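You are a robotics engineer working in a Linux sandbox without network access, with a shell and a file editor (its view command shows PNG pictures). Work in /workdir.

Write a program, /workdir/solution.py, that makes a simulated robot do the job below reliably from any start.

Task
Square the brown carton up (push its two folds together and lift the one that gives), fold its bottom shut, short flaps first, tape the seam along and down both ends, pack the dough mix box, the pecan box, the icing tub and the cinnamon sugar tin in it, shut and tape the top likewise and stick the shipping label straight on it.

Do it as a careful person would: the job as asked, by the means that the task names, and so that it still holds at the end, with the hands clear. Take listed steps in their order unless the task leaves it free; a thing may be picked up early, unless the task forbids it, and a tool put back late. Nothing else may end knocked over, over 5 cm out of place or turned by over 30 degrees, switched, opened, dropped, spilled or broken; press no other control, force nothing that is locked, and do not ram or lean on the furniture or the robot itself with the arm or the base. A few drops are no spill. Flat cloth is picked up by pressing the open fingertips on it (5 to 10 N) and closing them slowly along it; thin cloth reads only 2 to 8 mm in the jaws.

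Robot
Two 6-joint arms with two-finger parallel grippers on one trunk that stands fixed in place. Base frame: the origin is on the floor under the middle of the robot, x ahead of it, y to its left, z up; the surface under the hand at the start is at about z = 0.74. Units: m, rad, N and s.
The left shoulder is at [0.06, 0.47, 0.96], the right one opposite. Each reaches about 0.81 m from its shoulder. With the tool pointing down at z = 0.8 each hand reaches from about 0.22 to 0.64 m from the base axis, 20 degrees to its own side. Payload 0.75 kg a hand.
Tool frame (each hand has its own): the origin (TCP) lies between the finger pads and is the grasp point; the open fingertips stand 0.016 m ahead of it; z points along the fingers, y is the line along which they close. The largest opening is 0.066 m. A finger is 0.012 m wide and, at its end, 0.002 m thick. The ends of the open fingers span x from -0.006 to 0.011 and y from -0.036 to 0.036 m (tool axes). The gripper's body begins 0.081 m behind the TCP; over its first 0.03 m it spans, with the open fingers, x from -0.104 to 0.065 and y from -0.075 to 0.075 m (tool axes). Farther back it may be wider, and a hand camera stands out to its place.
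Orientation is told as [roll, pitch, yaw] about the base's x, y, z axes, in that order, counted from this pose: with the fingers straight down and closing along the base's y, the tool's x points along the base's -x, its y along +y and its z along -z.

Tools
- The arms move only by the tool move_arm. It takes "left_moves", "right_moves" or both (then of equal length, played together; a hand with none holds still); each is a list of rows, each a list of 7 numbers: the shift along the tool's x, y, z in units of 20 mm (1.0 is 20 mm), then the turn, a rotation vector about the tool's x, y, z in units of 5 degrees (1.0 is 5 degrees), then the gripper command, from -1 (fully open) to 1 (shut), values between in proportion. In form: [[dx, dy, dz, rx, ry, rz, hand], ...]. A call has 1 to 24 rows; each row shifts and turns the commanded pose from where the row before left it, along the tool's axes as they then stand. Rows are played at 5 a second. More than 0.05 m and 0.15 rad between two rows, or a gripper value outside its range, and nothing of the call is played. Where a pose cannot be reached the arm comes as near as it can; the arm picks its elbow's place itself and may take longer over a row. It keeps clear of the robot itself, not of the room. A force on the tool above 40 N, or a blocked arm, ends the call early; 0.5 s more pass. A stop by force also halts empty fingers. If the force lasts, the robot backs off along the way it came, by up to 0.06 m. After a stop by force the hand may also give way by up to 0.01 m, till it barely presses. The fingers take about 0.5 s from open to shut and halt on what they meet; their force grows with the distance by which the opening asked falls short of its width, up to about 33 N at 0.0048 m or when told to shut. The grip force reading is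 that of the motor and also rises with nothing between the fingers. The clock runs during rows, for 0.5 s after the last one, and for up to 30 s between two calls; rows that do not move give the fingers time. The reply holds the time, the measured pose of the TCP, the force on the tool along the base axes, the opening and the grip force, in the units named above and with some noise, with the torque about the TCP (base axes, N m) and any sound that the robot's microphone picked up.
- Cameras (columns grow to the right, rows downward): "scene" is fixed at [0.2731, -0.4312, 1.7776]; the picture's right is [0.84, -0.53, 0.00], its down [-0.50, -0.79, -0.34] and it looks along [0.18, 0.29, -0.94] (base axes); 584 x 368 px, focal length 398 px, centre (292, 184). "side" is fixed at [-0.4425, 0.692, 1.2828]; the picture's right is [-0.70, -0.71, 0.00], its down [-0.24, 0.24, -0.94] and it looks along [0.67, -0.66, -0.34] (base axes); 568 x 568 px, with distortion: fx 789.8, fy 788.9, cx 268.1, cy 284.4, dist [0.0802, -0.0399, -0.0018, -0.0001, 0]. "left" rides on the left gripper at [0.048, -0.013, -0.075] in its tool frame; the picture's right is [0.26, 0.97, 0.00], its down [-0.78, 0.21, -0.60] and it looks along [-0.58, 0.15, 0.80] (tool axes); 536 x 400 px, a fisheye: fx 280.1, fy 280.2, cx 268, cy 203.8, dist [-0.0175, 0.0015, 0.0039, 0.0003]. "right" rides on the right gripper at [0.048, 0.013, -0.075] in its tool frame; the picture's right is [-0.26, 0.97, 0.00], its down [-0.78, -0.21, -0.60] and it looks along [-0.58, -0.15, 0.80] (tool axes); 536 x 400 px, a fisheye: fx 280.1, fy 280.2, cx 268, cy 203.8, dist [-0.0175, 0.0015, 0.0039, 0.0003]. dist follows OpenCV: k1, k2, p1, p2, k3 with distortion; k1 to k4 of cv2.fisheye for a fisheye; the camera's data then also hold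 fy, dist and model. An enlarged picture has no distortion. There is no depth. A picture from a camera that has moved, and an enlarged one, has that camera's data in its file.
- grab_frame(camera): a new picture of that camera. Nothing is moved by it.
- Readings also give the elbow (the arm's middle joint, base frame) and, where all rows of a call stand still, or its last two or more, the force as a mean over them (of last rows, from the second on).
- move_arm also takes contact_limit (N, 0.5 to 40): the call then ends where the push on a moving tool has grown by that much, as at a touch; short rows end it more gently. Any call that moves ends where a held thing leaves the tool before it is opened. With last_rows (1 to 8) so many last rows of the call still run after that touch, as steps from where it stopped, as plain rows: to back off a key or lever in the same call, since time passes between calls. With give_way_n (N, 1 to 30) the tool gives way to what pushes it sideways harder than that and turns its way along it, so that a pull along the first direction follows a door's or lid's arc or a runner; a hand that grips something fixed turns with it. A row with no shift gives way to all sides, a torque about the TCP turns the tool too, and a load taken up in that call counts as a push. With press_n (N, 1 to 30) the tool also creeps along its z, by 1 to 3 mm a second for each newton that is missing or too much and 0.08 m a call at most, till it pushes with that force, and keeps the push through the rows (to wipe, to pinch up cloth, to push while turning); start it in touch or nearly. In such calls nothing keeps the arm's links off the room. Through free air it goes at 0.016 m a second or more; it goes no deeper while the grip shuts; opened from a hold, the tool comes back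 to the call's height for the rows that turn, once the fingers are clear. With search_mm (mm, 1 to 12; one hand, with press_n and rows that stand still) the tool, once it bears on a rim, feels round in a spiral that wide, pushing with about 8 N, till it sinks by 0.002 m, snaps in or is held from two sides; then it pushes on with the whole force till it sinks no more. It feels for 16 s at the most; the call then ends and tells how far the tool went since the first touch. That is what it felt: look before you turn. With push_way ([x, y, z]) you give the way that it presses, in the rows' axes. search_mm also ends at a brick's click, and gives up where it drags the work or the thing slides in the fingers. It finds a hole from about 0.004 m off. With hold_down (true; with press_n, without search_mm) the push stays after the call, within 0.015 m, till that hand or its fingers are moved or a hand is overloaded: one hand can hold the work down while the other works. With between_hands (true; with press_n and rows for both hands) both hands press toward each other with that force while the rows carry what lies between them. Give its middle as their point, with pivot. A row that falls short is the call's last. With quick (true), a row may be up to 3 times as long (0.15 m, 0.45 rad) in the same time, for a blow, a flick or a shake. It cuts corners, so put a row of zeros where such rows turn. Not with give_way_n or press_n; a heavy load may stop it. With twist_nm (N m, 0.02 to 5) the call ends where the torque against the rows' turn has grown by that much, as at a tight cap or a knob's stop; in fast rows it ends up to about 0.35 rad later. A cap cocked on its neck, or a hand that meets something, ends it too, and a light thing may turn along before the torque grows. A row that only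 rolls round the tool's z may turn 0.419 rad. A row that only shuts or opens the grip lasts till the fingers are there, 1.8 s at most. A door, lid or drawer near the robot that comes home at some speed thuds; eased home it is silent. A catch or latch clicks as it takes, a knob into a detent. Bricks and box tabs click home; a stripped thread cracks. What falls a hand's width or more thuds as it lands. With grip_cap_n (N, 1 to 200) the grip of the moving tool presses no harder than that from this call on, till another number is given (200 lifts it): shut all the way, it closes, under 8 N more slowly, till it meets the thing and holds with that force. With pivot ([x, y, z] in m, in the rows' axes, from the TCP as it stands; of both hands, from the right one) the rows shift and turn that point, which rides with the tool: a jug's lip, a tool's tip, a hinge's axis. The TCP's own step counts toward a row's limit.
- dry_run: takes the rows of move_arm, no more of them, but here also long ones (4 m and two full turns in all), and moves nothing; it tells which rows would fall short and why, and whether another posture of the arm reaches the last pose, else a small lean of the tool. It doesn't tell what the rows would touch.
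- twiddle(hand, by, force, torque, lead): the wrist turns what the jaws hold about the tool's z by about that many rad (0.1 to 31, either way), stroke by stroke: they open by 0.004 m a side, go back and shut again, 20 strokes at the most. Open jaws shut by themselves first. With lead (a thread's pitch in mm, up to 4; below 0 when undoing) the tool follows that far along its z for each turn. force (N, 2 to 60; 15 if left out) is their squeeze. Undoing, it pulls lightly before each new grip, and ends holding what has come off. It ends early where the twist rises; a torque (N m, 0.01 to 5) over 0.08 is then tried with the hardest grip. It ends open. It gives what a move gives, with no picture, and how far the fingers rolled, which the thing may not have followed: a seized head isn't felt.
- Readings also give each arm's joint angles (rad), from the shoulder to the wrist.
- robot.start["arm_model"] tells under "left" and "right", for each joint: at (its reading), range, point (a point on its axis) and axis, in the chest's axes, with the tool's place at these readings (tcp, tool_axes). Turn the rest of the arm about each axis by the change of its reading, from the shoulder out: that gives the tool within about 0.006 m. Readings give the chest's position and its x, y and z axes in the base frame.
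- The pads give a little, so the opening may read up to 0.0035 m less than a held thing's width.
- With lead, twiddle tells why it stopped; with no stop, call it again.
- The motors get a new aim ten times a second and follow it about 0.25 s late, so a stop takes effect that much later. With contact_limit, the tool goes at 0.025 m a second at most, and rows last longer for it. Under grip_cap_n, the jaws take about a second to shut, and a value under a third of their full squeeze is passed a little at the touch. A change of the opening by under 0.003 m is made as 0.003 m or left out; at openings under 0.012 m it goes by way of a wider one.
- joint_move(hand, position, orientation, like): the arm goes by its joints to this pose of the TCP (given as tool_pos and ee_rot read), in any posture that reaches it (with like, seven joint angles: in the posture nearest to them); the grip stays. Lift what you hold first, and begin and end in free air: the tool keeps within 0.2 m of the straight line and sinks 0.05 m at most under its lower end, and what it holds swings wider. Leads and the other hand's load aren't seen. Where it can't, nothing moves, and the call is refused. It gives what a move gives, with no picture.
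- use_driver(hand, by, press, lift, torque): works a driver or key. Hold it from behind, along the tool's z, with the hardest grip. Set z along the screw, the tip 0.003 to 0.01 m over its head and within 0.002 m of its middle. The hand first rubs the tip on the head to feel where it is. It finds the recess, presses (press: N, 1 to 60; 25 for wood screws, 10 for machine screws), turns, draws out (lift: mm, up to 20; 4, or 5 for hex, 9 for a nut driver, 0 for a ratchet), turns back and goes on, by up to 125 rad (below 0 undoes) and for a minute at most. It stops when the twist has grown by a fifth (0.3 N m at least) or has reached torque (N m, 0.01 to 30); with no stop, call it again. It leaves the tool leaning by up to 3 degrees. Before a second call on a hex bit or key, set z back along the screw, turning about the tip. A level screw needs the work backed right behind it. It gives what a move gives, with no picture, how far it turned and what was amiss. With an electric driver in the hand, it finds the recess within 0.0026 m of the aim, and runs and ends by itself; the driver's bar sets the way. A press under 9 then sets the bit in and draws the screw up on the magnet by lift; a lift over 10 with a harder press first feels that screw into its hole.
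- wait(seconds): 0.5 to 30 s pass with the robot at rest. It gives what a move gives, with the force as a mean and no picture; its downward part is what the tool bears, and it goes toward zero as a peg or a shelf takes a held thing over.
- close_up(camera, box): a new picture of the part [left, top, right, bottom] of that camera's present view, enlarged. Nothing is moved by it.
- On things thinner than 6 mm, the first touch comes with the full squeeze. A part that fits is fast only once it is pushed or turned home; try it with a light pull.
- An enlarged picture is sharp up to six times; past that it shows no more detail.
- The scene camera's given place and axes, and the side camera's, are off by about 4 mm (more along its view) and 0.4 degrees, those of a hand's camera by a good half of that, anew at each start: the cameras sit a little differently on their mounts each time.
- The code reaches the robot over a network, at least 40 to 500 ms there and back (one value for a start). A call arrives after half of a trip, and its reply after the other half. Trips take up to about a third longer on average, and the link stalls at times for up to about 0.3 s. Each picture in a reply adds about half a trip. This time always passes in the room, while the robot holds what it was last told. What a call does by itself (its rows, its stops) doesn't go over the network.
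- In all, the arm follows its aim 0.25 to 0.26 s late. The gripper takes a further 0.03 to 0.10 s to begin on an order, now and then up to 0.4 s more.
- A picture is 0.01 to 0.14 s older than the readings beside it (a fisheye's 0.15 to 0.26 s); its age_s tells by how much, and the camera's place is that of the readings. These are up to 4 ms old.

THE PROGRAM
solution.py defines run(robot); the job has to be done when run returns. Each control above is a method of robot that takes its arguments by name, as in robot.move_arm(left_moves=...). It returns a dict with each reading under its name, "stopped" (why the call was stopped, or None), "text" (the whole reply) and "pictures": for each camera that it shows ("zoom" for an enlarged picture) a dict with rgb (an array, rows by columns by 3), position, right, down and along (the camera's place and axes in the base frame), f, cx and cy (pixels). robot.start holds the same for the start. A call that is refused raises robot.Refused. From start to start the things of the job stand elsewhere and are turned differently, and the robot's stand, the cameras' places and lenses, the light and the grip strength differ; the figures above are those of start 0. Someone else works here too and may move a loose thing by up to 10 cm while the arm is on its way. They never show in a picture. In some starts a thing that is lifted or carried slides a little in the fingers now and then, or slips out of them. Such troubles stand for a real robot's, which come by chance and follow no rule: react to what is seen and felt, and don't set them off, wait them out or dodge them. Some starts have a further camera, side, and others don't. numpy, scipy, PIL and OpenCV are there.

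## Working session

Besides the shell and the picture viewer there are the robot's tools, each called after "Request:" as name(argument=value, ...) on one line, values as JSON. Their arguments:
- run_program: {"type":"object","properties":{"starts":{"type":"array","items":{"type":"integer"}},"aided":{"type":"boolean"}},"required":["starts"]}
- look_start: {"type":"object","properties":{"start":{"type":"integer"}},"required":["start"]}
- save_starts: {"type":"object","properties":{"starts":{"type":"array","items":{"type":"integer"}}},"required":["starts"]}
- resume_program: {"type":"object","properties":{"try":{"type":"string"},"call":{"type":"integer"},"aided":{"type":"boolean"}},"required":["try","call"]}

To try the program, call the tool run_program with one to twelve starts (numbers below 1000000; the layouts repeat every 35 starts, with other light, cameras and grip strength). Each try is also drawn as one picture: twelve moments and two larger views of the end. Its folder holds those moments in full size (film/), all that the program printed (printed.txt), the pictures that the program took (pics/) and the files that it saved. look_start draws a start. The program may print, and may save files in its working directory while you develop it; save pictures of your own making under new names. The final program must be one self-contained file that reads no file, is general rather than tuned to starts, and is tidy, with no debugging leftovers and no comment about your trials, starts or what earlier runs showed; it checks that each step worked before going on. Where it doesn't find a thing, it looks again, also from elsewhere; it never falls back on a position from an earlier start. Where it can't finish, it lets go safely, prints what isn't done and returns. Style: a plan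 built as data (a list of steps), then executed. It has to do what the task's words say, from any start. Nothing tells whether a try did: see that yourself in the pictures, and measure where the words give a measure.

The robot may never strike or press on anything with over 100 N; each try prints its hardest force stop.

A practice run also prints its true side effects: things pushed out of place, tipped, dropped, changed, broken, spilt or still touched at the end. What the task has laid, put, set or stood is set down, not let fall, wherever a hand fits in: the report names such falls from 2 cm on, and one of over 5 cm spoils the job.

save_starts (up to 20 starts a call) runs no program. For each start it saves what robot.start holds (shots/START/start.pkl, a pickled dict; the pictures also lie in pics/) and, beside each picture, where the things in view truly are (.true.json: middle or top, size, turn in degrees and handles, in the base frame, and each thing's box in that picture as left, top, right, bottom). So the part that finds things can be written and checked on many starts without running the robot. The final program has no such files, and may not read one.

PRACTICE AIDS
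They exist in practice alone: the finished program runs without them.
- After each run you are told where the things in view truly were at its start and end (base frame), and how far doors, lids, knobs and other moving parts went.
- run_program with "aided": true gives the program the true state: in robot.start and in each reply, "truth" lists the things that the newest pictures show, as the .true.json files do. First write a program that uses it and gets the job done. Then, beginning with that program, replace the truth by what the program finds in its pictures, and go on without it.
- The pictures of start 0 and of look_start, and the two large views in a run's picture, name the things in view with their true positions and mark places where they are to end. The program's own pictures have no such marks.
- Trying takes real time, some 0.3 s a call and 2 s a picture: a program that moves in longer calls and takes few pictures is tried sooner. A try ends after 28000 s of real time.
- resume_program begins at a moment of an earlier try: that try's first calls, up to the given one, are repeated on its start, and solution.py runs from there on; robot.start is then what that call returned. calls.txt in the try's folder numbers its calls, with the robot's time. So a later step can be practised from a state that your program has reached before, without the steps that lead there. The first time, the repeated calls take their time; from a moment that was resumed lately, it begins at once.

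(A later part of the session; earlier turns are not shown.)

View /workdir/tmp/a.png

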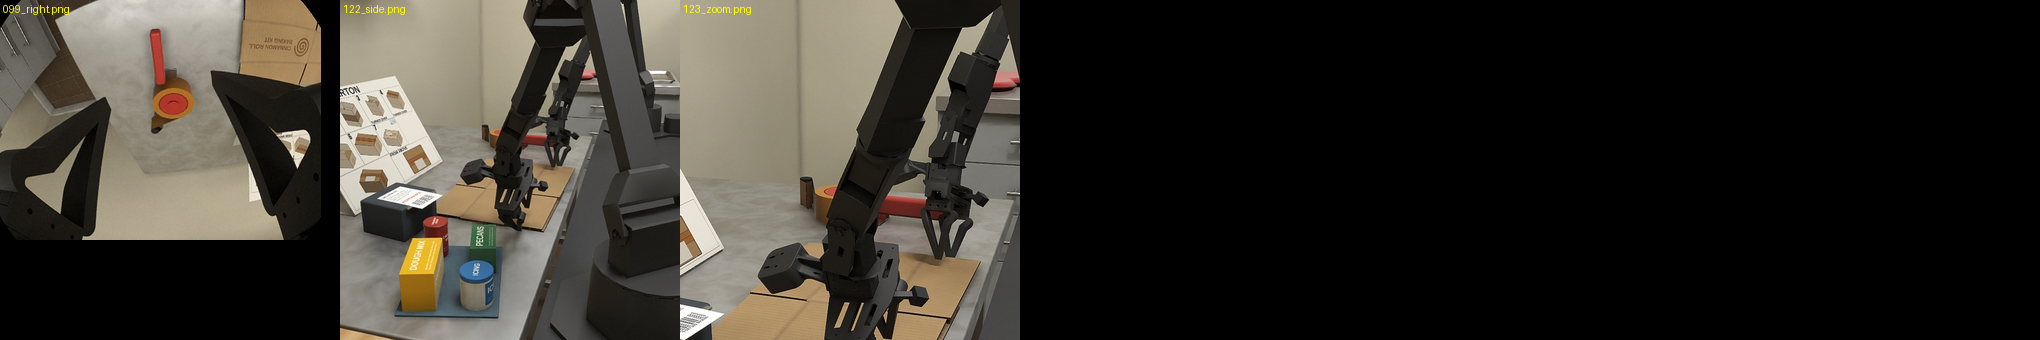

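```bash
cd /workdir && ls src tmp | head -100 && wc -l src/*.py && cat src/a_geom.py src/b_arms.py
```

```text
src:
a_geom.py
b_arms.py
c_room.py
d_carton.py
dev.py
e1_lens.py
e2_fit.py
e3_eyes.py
f_steps.py
g_plan.py
z_try.py

tmp:
a.png
b.sh
ba.py
ba2.py
ba3.py
ba4.py
colors.py
dump.py
ed.py
fr.py
gunpos.py
inv.pkl
inv.py
k.py
lay.png
lay.py
layouts.pkl
lg.sh
log.txt
m0.png
m1.png
mont.py
off.py
pick_survey.py
sh2.sh
show.sh
src_bak1
t1.py
t2.py
t3.py
t4.py
t5.py
t6.py
t7.py
t8.py
truecam.py
util.py
vis.py
   180 src/a_geom.py
   186 src/b_arms.py
   176 src/c_room.py
    69 src/d_carton.py
   124 src/dev.py
   120 src/e1_lens.py
   112 src/e2_fit.py
   140 src/e3_eyes.py
   597 src/f_steps.py
     5 src/g_plan.py
     4 src/z_try.py
  1713 total
import copy
import itertools

import numpy as np
import cv2
from scipy.spatial.transform import Rotation
from scipy.spatial.distance import cdist

DEG = np.pi / 180
UP = np.array([0.0, 0.0, 1.0])
JOINTS = [0, 1, 3, 4, 5, 6]
TOOL_DOWN = np.diag([-1.0, 1.0, -1.0])


def vec(*a):
    return np.array(a, float)


def unit(v):
    v = np.asarray(v, float)
    return v / np.linalg.norm(v)


def turn(axis, degrees):
    return Rotation.from_rotvec(unit(axis) * degrees * DEG).as_matrix()


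def rotvec(R):
    return Rotation.from_matrix(R).as_rotvec()


def rotmat(v):
    return Rotation.from_rotvec(v).as_matrix()


def frame(z, y=None, x=None):
    """Tool axes with the fingers along z, and y (or x) as near the given direction as may be."""
    z = unit(z)
    if y is not None:
        y = unit(y - z * np.dot(y, z))
        x = np.cross(y, z)
    else:
        x = unit(x - z * np.dot(x, z))
        y = np.cross(z, x)
    return np.column_stack([x, y, z])


def heading(degrees):
    return vec(np.cos(degrees * DEG), np.sin(degrees * DEG), 0)


def bearing(v):
    return np.arctan2(v[1], v[0]) / DEG


def leaning(toward, degrees):
    """The direction of fingers that point down while the wrist leans toward a side."""
    return -UP * np.cos(degrees * DEG) - toward * np.sin(degrees * DEG)


def choices(*axes):
    """All combinations of values, each led by its cost; an axis lists its values in the order of preference."""
    return [(0.06 * sum(picks), *(axis[k] for axis, k in zip(axes, picks)))
            for picks in itertools.product(*(range(len(axis)) for axis in axes))]


class Chain:
    """Closed-form kinematics of one arm, with its sizes taken from the robot's arm model."""

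    def __init__(self, model, chest):
        at, limits = np.array(model['at'])[JOINTS], np.array(model['range'])[JOINTS]
        points, axes = np.array(model['point'])[JOINTS] + chest, np.array(model['axis'])[JOINTS]
        self.shoulder, elbow, wrist = points[1], points[2], points[4]
        self.upper = np.linalg.norm(elbow - self.shoulder)
        self.fore = np.linalg.norm(wrist - elbow)
        self.palm = np.linalg.norm(np.array(model['tcp']) + chest - wrist)
        self.crook = np.arccos((elbow - self.shoulder)[2] / self.upper) * np.sign(
            np.dot(elbow - self.shoulder, np.cross(axes[1], UP))) - at[1]
        self.sign = np.sign(vec(axes[0][2], 1, 1, np.dot(axes[3], wrist - elbow), 1,
                                np.dot(axes[5], model['tool_axes'][2])))
        self.low, self.high = limits.T
        self.offset = np.zeros(6)

    def shifted(self, offset):
        """The same arm with joints that truly stand so far from their readings."""
        chain = copy.copy(self)
        chain.offset = offset
        return chain

    def forward(self, q):
        """Tool position and axes, wrist and elbow for (an array of) joint angles."""
        a = (q + self.offset) * self.sign

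        def link(pitch):
            return np.stack([np.cos(a[..., 0]) * np.sin(pitch), np.sin(a[..., 0]) * np.sin(pitch), np.cos(pitch)], -1)

        elbow = self.shoulder + self.upper * link(a[..., 1] + self.crook)
        wrist = elbow + self.fore * link(a[..., 1] + a[..., 2])
        R = (Rotation.from_euler('ZY', np.stack([a[..., 0], a[..., 1] + a[..., 2]], -1))
             * Rotation.from_euler('ZYZ', a[..., 3:])).as_matrix()
        return wrist + self.palm * R[..., 2], R, wrist, elbow

    def inverse(self, p, R, flipped=False):
        """Joint angles for (arrays of) poses, and the room they leave to the ends of the reach and the joints."""
        p, R = np.asarray(p, float), np.asarray(R, float)
        w = p - self.palm * R[..., 2] - self.shoulder
        out, span = np.hypot(w[..., 0], w[..., 1]), np.linalg.norm(w, axis=-1)
        knee = np.arccos(np.clip((span ** 2 - self.upper ** 2 - self.fore ** 2) / (2 * self.upper * self.fore), -1, 1))
        lean = np.arctan2(out, w[..., 2]) - np.arctan2(self.fore * np.sin(knee), self.upper + self.fore * np.cos(knee))
        head = np.arctan2(w[..., 1], w[..., 0])
        M = np.swapaxes(Rotation.from_euler('ZY', np.stack([head, lean + knee], -1)).as_matrix(), -1, -2) @ R
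        s = -1.0 if flipped else 1.0
        q = self.sign * np.stack([head, lean - self.crook, knee + self.crook,
                                  np.arctan2(s * M[..., 1, 2], s * M[..., 0, 2]),
                                  s * np.arccos(np.clip(M[..., 2, 2], -1, 1)),
                                  np.arctan2(s * M[..., 2, 1], -s * M[..., 2, 0])], -1) - self.offset
        room = np.minimum(q - self.low, self.high - q).min(-1)
        return q, np.minimum(room, 15 * (self.upper + self.fore - span))

    def torques(self, q, force, point):
        """The joint torques that exert a force at a point given in the tool's frame."""
        p, R, _, _ = self.forward(q + 1e-5 * np.eye(7, 6, -1))
        work = (p + R @ point) @ force
        return (work[1:] - work[0]) / 1e-5

    def nearest(self, p, R, near):
        """The joint angles for one pose that lie nearest to given ones."""
        return min((self.inverse(p, R, f) for f in (False, True)), key=lambda s: np.abs(s[0] - near).sum())


class View:
    """A picture with its camera."""

    def __init__(self, pic):
        self.rgb = np.asarray(pic['rgb'], np.uint8) if 'rgb' in pic else None
        self.p = np.array(pic['position'], float)
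        u, _, vt = np.linalg.svd(np.column_stack([pic['right'], pic['down'], pic['along']]))
        self.R = u @ vt
        self.f = vec(pic['f'], pic.get('fy', pic['f']))
        self.c = vec(pic['cx'], pic['cy'])
        self.fish = pic.get('model') == 'fisheye'
        self.k = np.array(pic.get('dist', [0] * 5), float)

    def placed(self, p, R):
        view = copy.copy(self)
        view.p, view.R = p, R
        return view

    def bend(self, a):
        k = self.k
        return a * (1 + k[0] * a ** 2 + k[1] * a ** 4 + k[2] * a ** 6 + k[3] * a ** 8)

    def project(self, P):
        c = (np.asarray(P, float) - self.p) @ self.R
        if self.fish:
            r = np.hypot(c[..., 0], c[..., 1]) + 1e-12
            xy = c[..., :2] * (self.bend(np.minimum(np.arctan2(r, c[..., 2]), 1.7)) / r)[..., None]
        else:
            xy = c[..., :2] / np.maximum(c[..., 2:], 1e-6)
            r2 = (xy ** 2).sum(-1, keepdims=True)
            xy = xy * (1 + self.k[0] * r2 + self.k[1] * r2 ** 2)
        return xy * self.f + self.c - 0.5

    def ray(self, uv):
        xy = (np.asarray(uv, float) + 0.5 - self.c) / self.f
        r = np.linalg.norm(xy, axis=-1, keepdims=True) + 1e-12
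        a = r.copy()
        if self.fish:
            for _ in range(5):
                a = a * r / self.bend(a)
            c = np.concatenate([xy / r * np.sin(a), np.cos(a)], -1)
        else:
            for _ in range(5):
                a = r / (1 + self.k[0] * a ** 2 + self.k[1] * a ** 4)
            c = np.concatenate([xy / r * a, np.ones_like(a)], -1)
        return (c / np.linalg.norm(c, axis=-1, keepdims=True)) @ self.R.T

    def on_level(self, uv, z):
        d = self.ray(uv)
        return self.p + d * ((z - self.p[2]) / d[..., 2:])
class Unfinished(Exception):
    """A step could not be completed."""


OPEN, SHUT = -1.0, 1.0
NO_PUSH, NO_LOAD = np.zeros(3), np.zeros((0, 4))
TIP = vec(0.004, 0, 0.016)
STIFFNESS = vec(68, 900, 900, 100, 400, 40)
STICTION = vec(2, 0, 7, 4, 4.5, 2.5) / 1000, vec(0, 27, 0, 0, 0, 0) / 1000
SAG = vec(0, 4, 7, 0, 0, 0) / 1000, vec(0, 30, 0, 0, 0, 0) / 1000


def jaw(width):
    """The gripper command for an opening."""
    return float(np.clip(1 - 2 * width / 0.066, -1, 1))


class Pose:
    """A wanted place and axes of a tool, with its grip (None: as it is) and the force it is to exert."""

    def __init__(self, p, R, grip=None, push=NO_PUSH):
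        self.p, self.R, self.grip, self.push = np.array(p, float), np.array(R, float), grip, np.array(push, float)

    def but(self, shift=0.0, **changes):
        return Pose(**{**vars(self), 'p': self.p + shift, **changes})

    def toward(self, other, part):
        return Pose(self.p + (other.p - self.p) * part, self.R @ rotmat(rotvec(self.R.T @ other.R) * part),
                    self.grip if other.grip is None else other.grip, self.push + (other.push - self.push) * part)


def holding(point, R, grip=None, push=NO_PUSH, offset=TIP):
    """The pose that brings the fingertips, or another point given in the tool's frame, to a point of the room."""
    return Pose(point - R @ offset, R, grip, push)


class Hand:
    """One arm: its readings, the pose it is meant to have, and the command that makes up for its soft joints."""

    def __init__(self, name, start):
        self.name, self.side = name, 1 if name == 'left' else -1
        self.carry()
        self.nominal = self.chain = Chain(start['arm_model'][name], np.array(start['chest position']))
        self.read(start)
        self.goal, self.goal_q = Pose(self.p, self.R, OPEN), self.q
        self.aim_p, self.aim_R = self.p, TOOL_DOWN
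        self.way, self.trim = np.zeros(6), np.zeros(6)

    def carry(self, load=NO_LOAD, weight=0, point=(0, 0, 0)):
        """Tell what is held: balls that fill it, its weight and the point that does its work, in the tool's frame."""
        self.load, self.weight, self.point = load, weight, vec(*point)

    def lag(self):
        """How far the working point is behind its wanted place."""
        return self.goal.p - self.p + (self.goal.R - self.R) @ self.point

    def read(self, reply):
        n = self.name
        R = Rotation.from_euler('xyz', reply[n + '_ee_rot']).as_matrix() @ TOOL_DOWN
        self.q = self.nominal.nearest(reply[n + '_tool_pos'], R, np.array(reply[n + '_joint angles'])[JOINTS])[0]
        self.p, self.R = self.chain.forward(self.q)[:2]
        self.force = np.array(reply[n + '_ft_force'])
        self.width = reply[n + '_gripper_width']

    def halted(self):
        self.aim_p, self.aim_R = self.nominal.forward(self.q)[:2]
        self.goal, self.goal_q = Pose(self.p, self.R, self.goal.grip), self.q

    def command(self, pose, q):
        """The joint angles to ask for, so that the arm comes to rest in a pose."""
        change = q - self.goal_q
        self.way = np.clip(self.way + change / 0.002, -1, 1)
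        self.trim = self.trim * np.exp(-np.abs(change).max() / 0.5)
        self.goal, self.goal_q = pose, q
        strain = self.chain.torques(q, pose.push, self.point)
        if self.weight:
            strain += self.chain.torques(q, self.weight * UP, self.load[:, :3].mean(0))
        strain /= STIFFNESS
        out = np.linalg.norm((pose.p - 0.15 * pose.R[:, 2] - self.chain.shoulder)[:2])
        return q + (STICTION[0] + STICTION[1] * out) * self.way - SAG[0] - SAG[1] * out + self.trim + strain

    def row(self, pose):
        """The row of move_arm that leads on to a pose."""
        p, R, _, _ = self.nominal.forward(self.command(pose, self.chain.nearest(pose.p, pose.R, self.goal_q)[0]))
        shift, twist = self.aim_R.T @ (p - self.aim_p), rotvec(self.aim_R.T @ R)
        part = 1 / max(1, np.linalg.norm(shift) / 0.049, np.linalg.norm(twist) / 0.148)
        self.aim_p, self.aim_R = self.aim_p + self.aim_R @ shift * part, self.aim_R @ rotmat(twist * part)
        return [float(v) for v in (*shift * part / 0.02, *twist * part / (5 * DEG), pose.grip)]

    def correct(self):
        """Take the present lag of the joints into the next commands."""
        lag = self.goal_q - self.q
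        self.way = np.where(np.abs(lag) > 0.002, np.sign(lag), self.way)
        self.trim = np.clip(self.trim + lag, -0.06, 0.06)


class Arms:
    """Moves the hands through poses given in the base frame."""

    def __init__(self, robot):
        self.robot = robot
        self.left, self.right = self.hands = Hand('left', robot.start), Hand('right', robot.start)
        self.reply, self.heard = robot.start, ''

    def take(self, reply):
        self.reply = reply
        self.heard += ' '.join(line for line in reply['text'].split('\n') if line.startswith('heard'))
        for hand in self.hands:
            hand.read(reply)
        return reply['stopped'] or ('out of reach' if 'out of reach' in reply['text'] else None)

    def play(self, paths, **options):
        """Play equally long lists of poses, one pose a row. Returns why it was stopped, if it was."""
        for first in range(0, len(next(iter(paths.values()))), 24):
            rows = {hand.name + '_moves': [hand.row(pose) for pose in path[first:first + 24]]
                    for hand, path in paths.items()}
            stopped = self.take(self.robot.move_arm(**rows, **options))
            if stopped:
                for hand in self.hands:
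                    hand.halted()
                return stopped
        return None

    def jump(self, hand, q):
        """Go to a posture by the joints. Tells whether the robot found a way."""
        before = copy.copy(hand)
        q = hand.command(Pose(*hand.chain.forward(q)[:2], hand.goal.grip), q)
        hand.aim_p, hand.aim_R, _, _ = hand.nominal.forward(q)
        angles = Rotation.from_matrix(hand.aim_R @ TOOL_DOWN.T).as_euler('xyz')
        try:
            stopped = self.take(self.robot.joint_move(hand=hand.name, position=hand.aim_p.tolist(),
                                                      orientation=angles.tolist(), like=np.insert(q, 2, 0).tolist()))
        except self.robot.Refused:
            vars(hand).update(vars(before))
            return False
        if stopped:
            for each in self.hands:
                each.halted()
            raise Unfinished('the %s arm was stopped on its way: %s' % (hand.name, stopped))
        return True

    def move(self, left=None, right=None, step=0.03, spin=6.0, **options):
        """Go through waypoints on straight lines; both hands pass theirs together."""
        ways = {h: (w if isinstance(w, list) else [w]) for h, w in zip(self.hands, (left, right)) if w is not None}
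        paths = {h: [h.goal] for h in ways}
        for k in range(max(len(w) for w in ways.values())):
            legs = {h: (paths[h][-1], w[min(k, len(w) - 1)]) for h, w in ways.items()}
            n = int(np.ceil(max(max(1, np.linalg.norm(b.p - a.p) / step, np.linalg.norm(b.push - a.push) / 4,
                                    np.linalg.norm(rotvec(a.R.T @ b.R)) / (spin * DEG)) for a, b in legs.values())))
            for h, (a, b) in legs.items():
                paths[h] += [a.toward(b, i / n) for i in range(1, n + 1)]
        return self.play({h: path[1:] for h, path in paths.items()}, **options)

    def go(self, hand, way, **options):
        return self.move(**{hand.name: way}, **options)

    def settle(self, *hands, within=0.002):
        """Bring hands that are in free air onto their poses."""
        for _ in range(3):
            off = [h for h in hands if np.linalg.norm(h.lag()) > within]
            if not off:
                return
            for hand in off:
                hand.correct()
            self.play({h: [h.goal] for h in off})

    def feel(self, hand, way, most, stride=0.003):
        """Creep along a direction till the hand comes no farther. Returns how far it got, or None."""
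        first, lag = hand.goal, []
        for gone in np.arange(stride, most + stride, stride):
            self.go(hand, first.but(way * gone))
            lag.append(hand.lag() @ way)
            if lag[-1] - min(lag) > 0.0028:
                gone -= lag[-1] - min(lag)
                self.go(hand, first.but(way * gone))
                return gone
        return None

    def grip(self, hand, value, **options):
        return self.play({hand: [hand.goal.but(grip=value)] * 2}, **options)

    def look(self, camera):
        return View(self.robot.grab_frame(camera=camera)['pictures'][camera])

    def zoom(self, camera, box):
        return View(self.robot.close_up(camera=camera, box=[float(v) for v in box])['pictures']['zoom'])
```

```bash
cd /workdir && cat src/c_room.py src/d_carton.py
```

```text
TABLE = 0.74
FINGER_BALLS = np.array([(0, 1, 15, 1), (9, 1, 15, 1), (-1, 4, 2, 4), (9, 4, 2, 4), (-4, 7, -12, 7), (9, 7, -12, 7),
                         (-8, 10, -28, 10), (10, 10, -28, 10), (-11, 13, -45, 13), (11, 13, -45, 13),
                         (-11, 13, -66, 13), (11, 13, -66, 13)]) / 1000
BODY_BALLS = np.array([(x, y, -90, 14) for x in (-17, 17) for y in (-62, -37, -12, 12, 37, 62)]
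                      + [(52, 17, -82, 17), (-90, 0, -118, 28), (-55, 0, -120, 22)]
                      + [(0, 0, z, 38) for z in (-130, -165, -200)]) / 1000
CUBE = np.array(list(itertools.product((-1, 1), repeat=3)))
DRUM = np.array([heading(angle) + end * UP for angle in range(0, 360, 20) for end in (-1, 1)])
BRACKET, BODY = 6 + 13, 6 + len(BODY_BALLS)


class Block:
    """A piece of the room: a box, or a drum that stands in that box."""

    def __init__(self, centre, size, R=np.eye(3), drum=False):
        self.centre, self.half, self.R, self.drum = np.array(centre, float), np.array(size, float) / 2, R, drum

    def moved(self, foot, facing):
        return Block(foot + turn(UP, facing) @ self.centre, 2 * self.half, turn(UP, facing) @ self.R, self.drum)

    def corners(self):
        return self.centre + ((DRUM if self.drum else CUBE) * self.half) @ self.R.T

    def distance(self, points):
        d = (points - self.centre) @ self.R
        if self.drum:
            d[..., 0], d[..., 1] = np.hypot(d[..., 0], d[..., 1]), 0
        d = np.abs(d) - self.half
        return np.linalg.norm(np.maximum(d, 0), axis=-1) + np.minimum(d.max(-1), 0)


def balls(hand, q, width):
    """Centres and radii of balls that fill the forearm, the hand's body, the fingers and the load, in this order."""
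    p, R, wrist, elbow = hand.chain.forward(q)
    own = np.vstack([BODY_BALLS * vec(1, -hand.side, 1, 1), FINGER_BALLS, FINGER_BALLS * vec(1, -1, 1, 1), hand.load])
    spread = np.repeat((0, 0.5, -0.5, 0), (len(BODY_BALLS), len(FINGER_BALLS), len(FINGER_BALLS), len(hand.load)))
    places = own[:, :3] + np.multiply.outer(np.multiply.outer(width, spread), (0, 1, 0))
    along = np.linspace(0.15, 1, 6)[:, None]
    centres = np.concatenate([wrist[..., None, :] + along * (elbow - wrist)[..., None, :],
                              p[..., None, :] + places @ np.swapaxes(R, -1, -2)], -2)
    return centres, np.concatenate([np.full(6, 0.04), own[:, 3]])


def route(free, start, goal, low, high, detour):
    """Postures that lead from start to goal by free straight legs, found by growing two trees."""
    chance = np.random.default_rng(detour)
    trees = [[start]], [[goal]]
    found = [start, goal] if not detour and free(start, goal) else None
    for k in range(1500):
        if found:
            break
        mine, others = trees[k % 2], trees[1 - k % 2]
        aim = np.clip(start + (goal - start) * chance.random() + chance.normal(0, 0.25 + k / 600, 6), low, high)
        base = min(mine, key=lambda way: np.abs(way[-1] - aim).sum())
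        aim = base[-1] + (aim - base[-1]) * chance.uniform(0.3, 1)
        if abs(aim[4]) > 0.15 and free(base[-1], aim):
            mine.append(base + [aim])
            meet = min(others, key=lambda way: np.abs(way[-1] - aim).sum())
            if free(aim, meet[-1]):
                found = (mine[-1] + meet[::-1])[::1 - 2 * (k % 2)]
    if not found:
        return None
    way, k = [], 0
    while k < len(found) - 1:
        k = next(j for j in range(len(found) - 1, k, -1) if j == k + 1 or not detour and free(found[k], found[j]))
        way.append(found[k])
    return way


class Way:
    """Poses of one hand that it can go through, with the choice that gave them, their joint angles and openings."""

    def __init__(self, hand, option, poses, q, widths, merit):
        self.hand, self.option, self.poses, self.q, self.widths, self.merit = hand, option, poses, q, widths, merit


class Mover(Arms):
    """Arms that know the room: they pick ways that they can follow, and travel around things."""

    def __init__(self, robot):
        super().__init__(robot)
        self.room = {'table': [Block((0.7, 0, TABLE - 0.1), (1.1, 3, 0.2))],
                     'stand': [Block((-0.13, 0, 0.73), (0.6, 1.5, 0.2))]}

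    def other(self, hand):
        return self.left if hand is self.right else self.right

    def gaps(self, hand, q, width, touch=(), ignore=()):
        """The least gap to the room; the fingers and the load may meet what is to be touched."""
        centres, radii = balls(hand, q, width)
        base = Block(hand.chain.shoulder - 0.05 * UP, (0.16, 0.16, 0.24))
        bracket = np.linalg.norm(centres[..., :6, :] - centres[..., BRACKET:BRACKET + 1, :], axis=-1).min(-1)
        gaps = [(base.distance(centres[..., 6:, :]) - radii[6:]).min(-1), 2 * (bracket - 0.066)]
        for name, blocks in self.room.items():
            n = BODY if name in touch else None
            gaps += [(b.distance(centres[..., :n, :]) - radii[:n]).min(-1) for b in blocks if name not in ignore]
        return np.min(gaps, axis=0)

    def ways(self, hand, make, options, touch=(), ignore=(), width=0.0, gap=0.02):
        """The ways that the hand can follow, best first. Each option is a cost followed by arguments for make."""
        paths = [make(*option[1:]) for option in options]
        p, R = (np.array([[getattr(pose, k) for pose in path] for path in paths]) for k in 'pR')
        widths = np.maximum(width, 0.033 * (1 - np.array([[pose.grip for pose in path] for path in paths])))
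        found = []
        for flipped in (False, True):
            q, room = hand.chain.inverse(p.reshape(-1, 3), R.reshape(-1, 3, 3), flipped)
            q, room = q.reshape(len(paths), -1, 6), room.reshape(len(paths), -1)
            ease = np.minimum(room - 0.07, np.abs(q[..., 4]) - 0.2).min(1) / 0.2
            smooth = np.abs(np.diff(q, axis=1)).max((1, 2), initial=0) < 1.0
            for k in np.flatnonzero((ease > 0) & smooth):
                clear = self.gaps(hand, q[k], widths[k], touch, ignore).min() / gap
                cost = options[k][0] + 0.02 * np.abs(q[k, 0] - hand.q).max() + 0.3 * flipped
                if clear > 0:
                    merit = min(ease[k], 1) + min(clear, 1) - cost
                    found.append(Way(hand, options[k][1:], paths[k], q[k], widths[k], merit))
        return sorted(found, key=lambda way: -way.merit)

    def choose(self, hand, make, options, **rules):
        found = self.ways(hand, make, options, **rules)
        if not found:
            raise Unfinished('the %s hand has no free way within its reach' % hand.name)
        return found[0]

    def pair(self, lefts, rights):
        """The best two ways that the hands can go side by side."""
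        def merit(ways):
            (a, ra), (b, rb) = (balls(way.hand, way.q, way.widths) for way in ways)
            apart = (np.linalg.norm(a[:, :, None] - b[:, None], axis=-1) - ra[:, None] - rb).min()
            return ways[0].merit + ways[1].merit + min(apart / 0.015, 2) if apart > 0 else -np.inf

        best = max(itertools.product(lefts[:8], rights[:8]), key=merit, default=None)
        if best is None or merit(best) == -np.inf:
            raise Unfinished('the hands have no free way side by side')
        return best

    def legs(self, hand, goal, ignore, detour):
        """Postures that lead to a goal, clear of the room and of the other arm."""
        other = self.other(hand)
        there, sizes = balls(other, other.q, other.width)

        def gaps(q):
            centres, radii = balls(hand, q, hand.width)
            apart = np.linalg.norm(centres[..., None, :] - there, axis=-1) - radii[:, None] - sizes
            return np.minimum(self.gaps(hand, q, hand.width, ignore=ignore), apart.min((-1, -2)) - 0.01)

        ends = np.array([hand.q, goal])
        at_ends = gaps(ends) - 0.004

        def free(a, b):
            q = np.linspace(a, b, 3 + int(np.abs(b - a) @ vec(20, 20, 15, 8, 8, 6)))
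            needed = (at_ends + 0.04 * np.abs(q[:, None] - ends)[..., :3].max(-1)).min(-1)
            return np.all(gaps(q) > np.minimum(needed, 0.035))

        way = route(free, hand.q, goal, hand.chain.low + 0.1, hand.chain.high - 0.1, detour)
        if way is None:
            raise Unfinished('the %s arm finds no free route' % hand.name)
        strides = (1 + detour) * vec(0.6, 0.6, 0.6, 0.3, 0.3, 0.2)
        stops = [q for a, b in zip([hand.q] + way, way) for q in np.linspace(a, b, 2 + int(np.abs(b - a) @ strides))[1:]]
        return [q for q in stops[:-1] if abs(q[4]) > 0.12] + stops[-1:]

    def travel(self, hand, goal, ignore=()):
        """Go to a posture by the joints; where the robot refuses a leg, take another route."""
        for detour in range(5):
            if all(self.jump(hand, q) for q in self.legs(hand, goal, ignore, detour)):
                return
        raise Unfinished('the %s arm refuses every route' % hand.name)

    def enter(self, *ways):
        """Take up the first pose of each way."""
        for way in ways:
            if way.poses[0].grip != way.hand.goal.grip:
                self.grip(way.hand, way.poses[0].grip)
            self.travel(way.hand, way.q[0])


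HALF_LONG, HALF_WIDE, WALL, FLAP = 0.122, 0.087, 0.111, 0.085
LEFT, RIGHT, FAR, NEAR = SIDES = (1, 0), (-1, 0), (0, 1), (0, -1)


def folds(angle):
    """The four folds of the carton's cross-section, from the middle of a long wall: along this wall, and away from it."""
    rise = 0.17 * vec(-np.cos(angle * DEG), np.sin(angle * DEG))
    return np.array([(0.12, 0), (-0.12, 0), rise - (0.12, 0), rise + (0.12, 0)])


class Sleeve:
    """The lying carton: the middle of its lower wall, its heading, the angle it is opened to, and its far flaps' length."""

    def __init__(self, centre, facing, angle, beyond=FLAP):
        self.c, self.facing, self.angle, self.beyond = vec(*centre[:2], TABLE), facing, angle, beyond
        self.v, self.u = heading(facing), heading(facing + 90)

    def at(self, along, up=0.0, across=0.0):
        return self.c + along * self.u + up * UP + across * self.v

    def walls(self):
        corners = [self.at(along, up + 0.004, (self.beyond - FLAP) / 2) for along, up in folds(self.angle)]
        blocks = []
        for a, b in zip(corners, corners[1:] + corners[:1]):
            along = unit(b - a)
            normal = np.cross(self.v, along)
            blocks.append(Block((a + b) / 2 + 0.002 * normal, (WALL + FLAP + self.beyond, np.linalg.norm(b - a), 0.004),
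                                np.column_stack([self.v, along, normal])))
        return blocks


class Carton:
    """The standing carton: the middle of its upper rim, its heading and the angles of its upper flaps (90 is shut)."""

    def __init__(self, centre, facing, angles=(0, 0, 0, 0)):
        self.c, self.facing, self.angles = np.array(centre, float), facing, dict(zip(SIDES, angles))
        self.v, self.u = heading(facing), heading(facing + 90)
        self.R = np.column_stack([self.v, self.u, UP])

    def at(self, along, across=0.0, up=0.0):
        return self.c + along * self.u + across * self.v + up * UP

    def out(self, side):
        return side[0] * self.u + side[1] * self.v

    def flap(self, side, angle):
        """The middle of a flap's hinge, the direction from there to its edge, and its outer normal."""
        out, cos, sin = self.out(side), np.cos(angle * DEG), np.sin(angle * DEG)
        hinge = self.at(side[0] * HALF_LONG, side[1] * HALF_WIDE, -0.004 * abs(side[0]))
        return hinge, UP * cos - out * sin, out * cos + UP * sin

    def on(self, side, angle, radius, off=0.002):
        hinge, along, normal = self.flap(side, angle)
        return hinge + radius * along + off * normal

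    def walls(self):
        height = self.c[2] - TABLE
        return [Block(self.at(a * HALF_LONG, b * HALF_WIDE, -height / 2),
                      (0.178 if a else 0.004, 0.248 if b else 0.004, height), self.R) for a, b in SIDES]

    def flaps(self):
        blocks = []
        for side, angle in self.angles.items():
            hinge, along, normal = self.flap(side, angle)
            blocks.append(Block(hinge + FLAP / 2 * along, (FLAP, 0.162 if side[0] else 0.24, 0.004),
                                np.column_stack([along, np.cross(normal, along), normal])))
        return blocks
```

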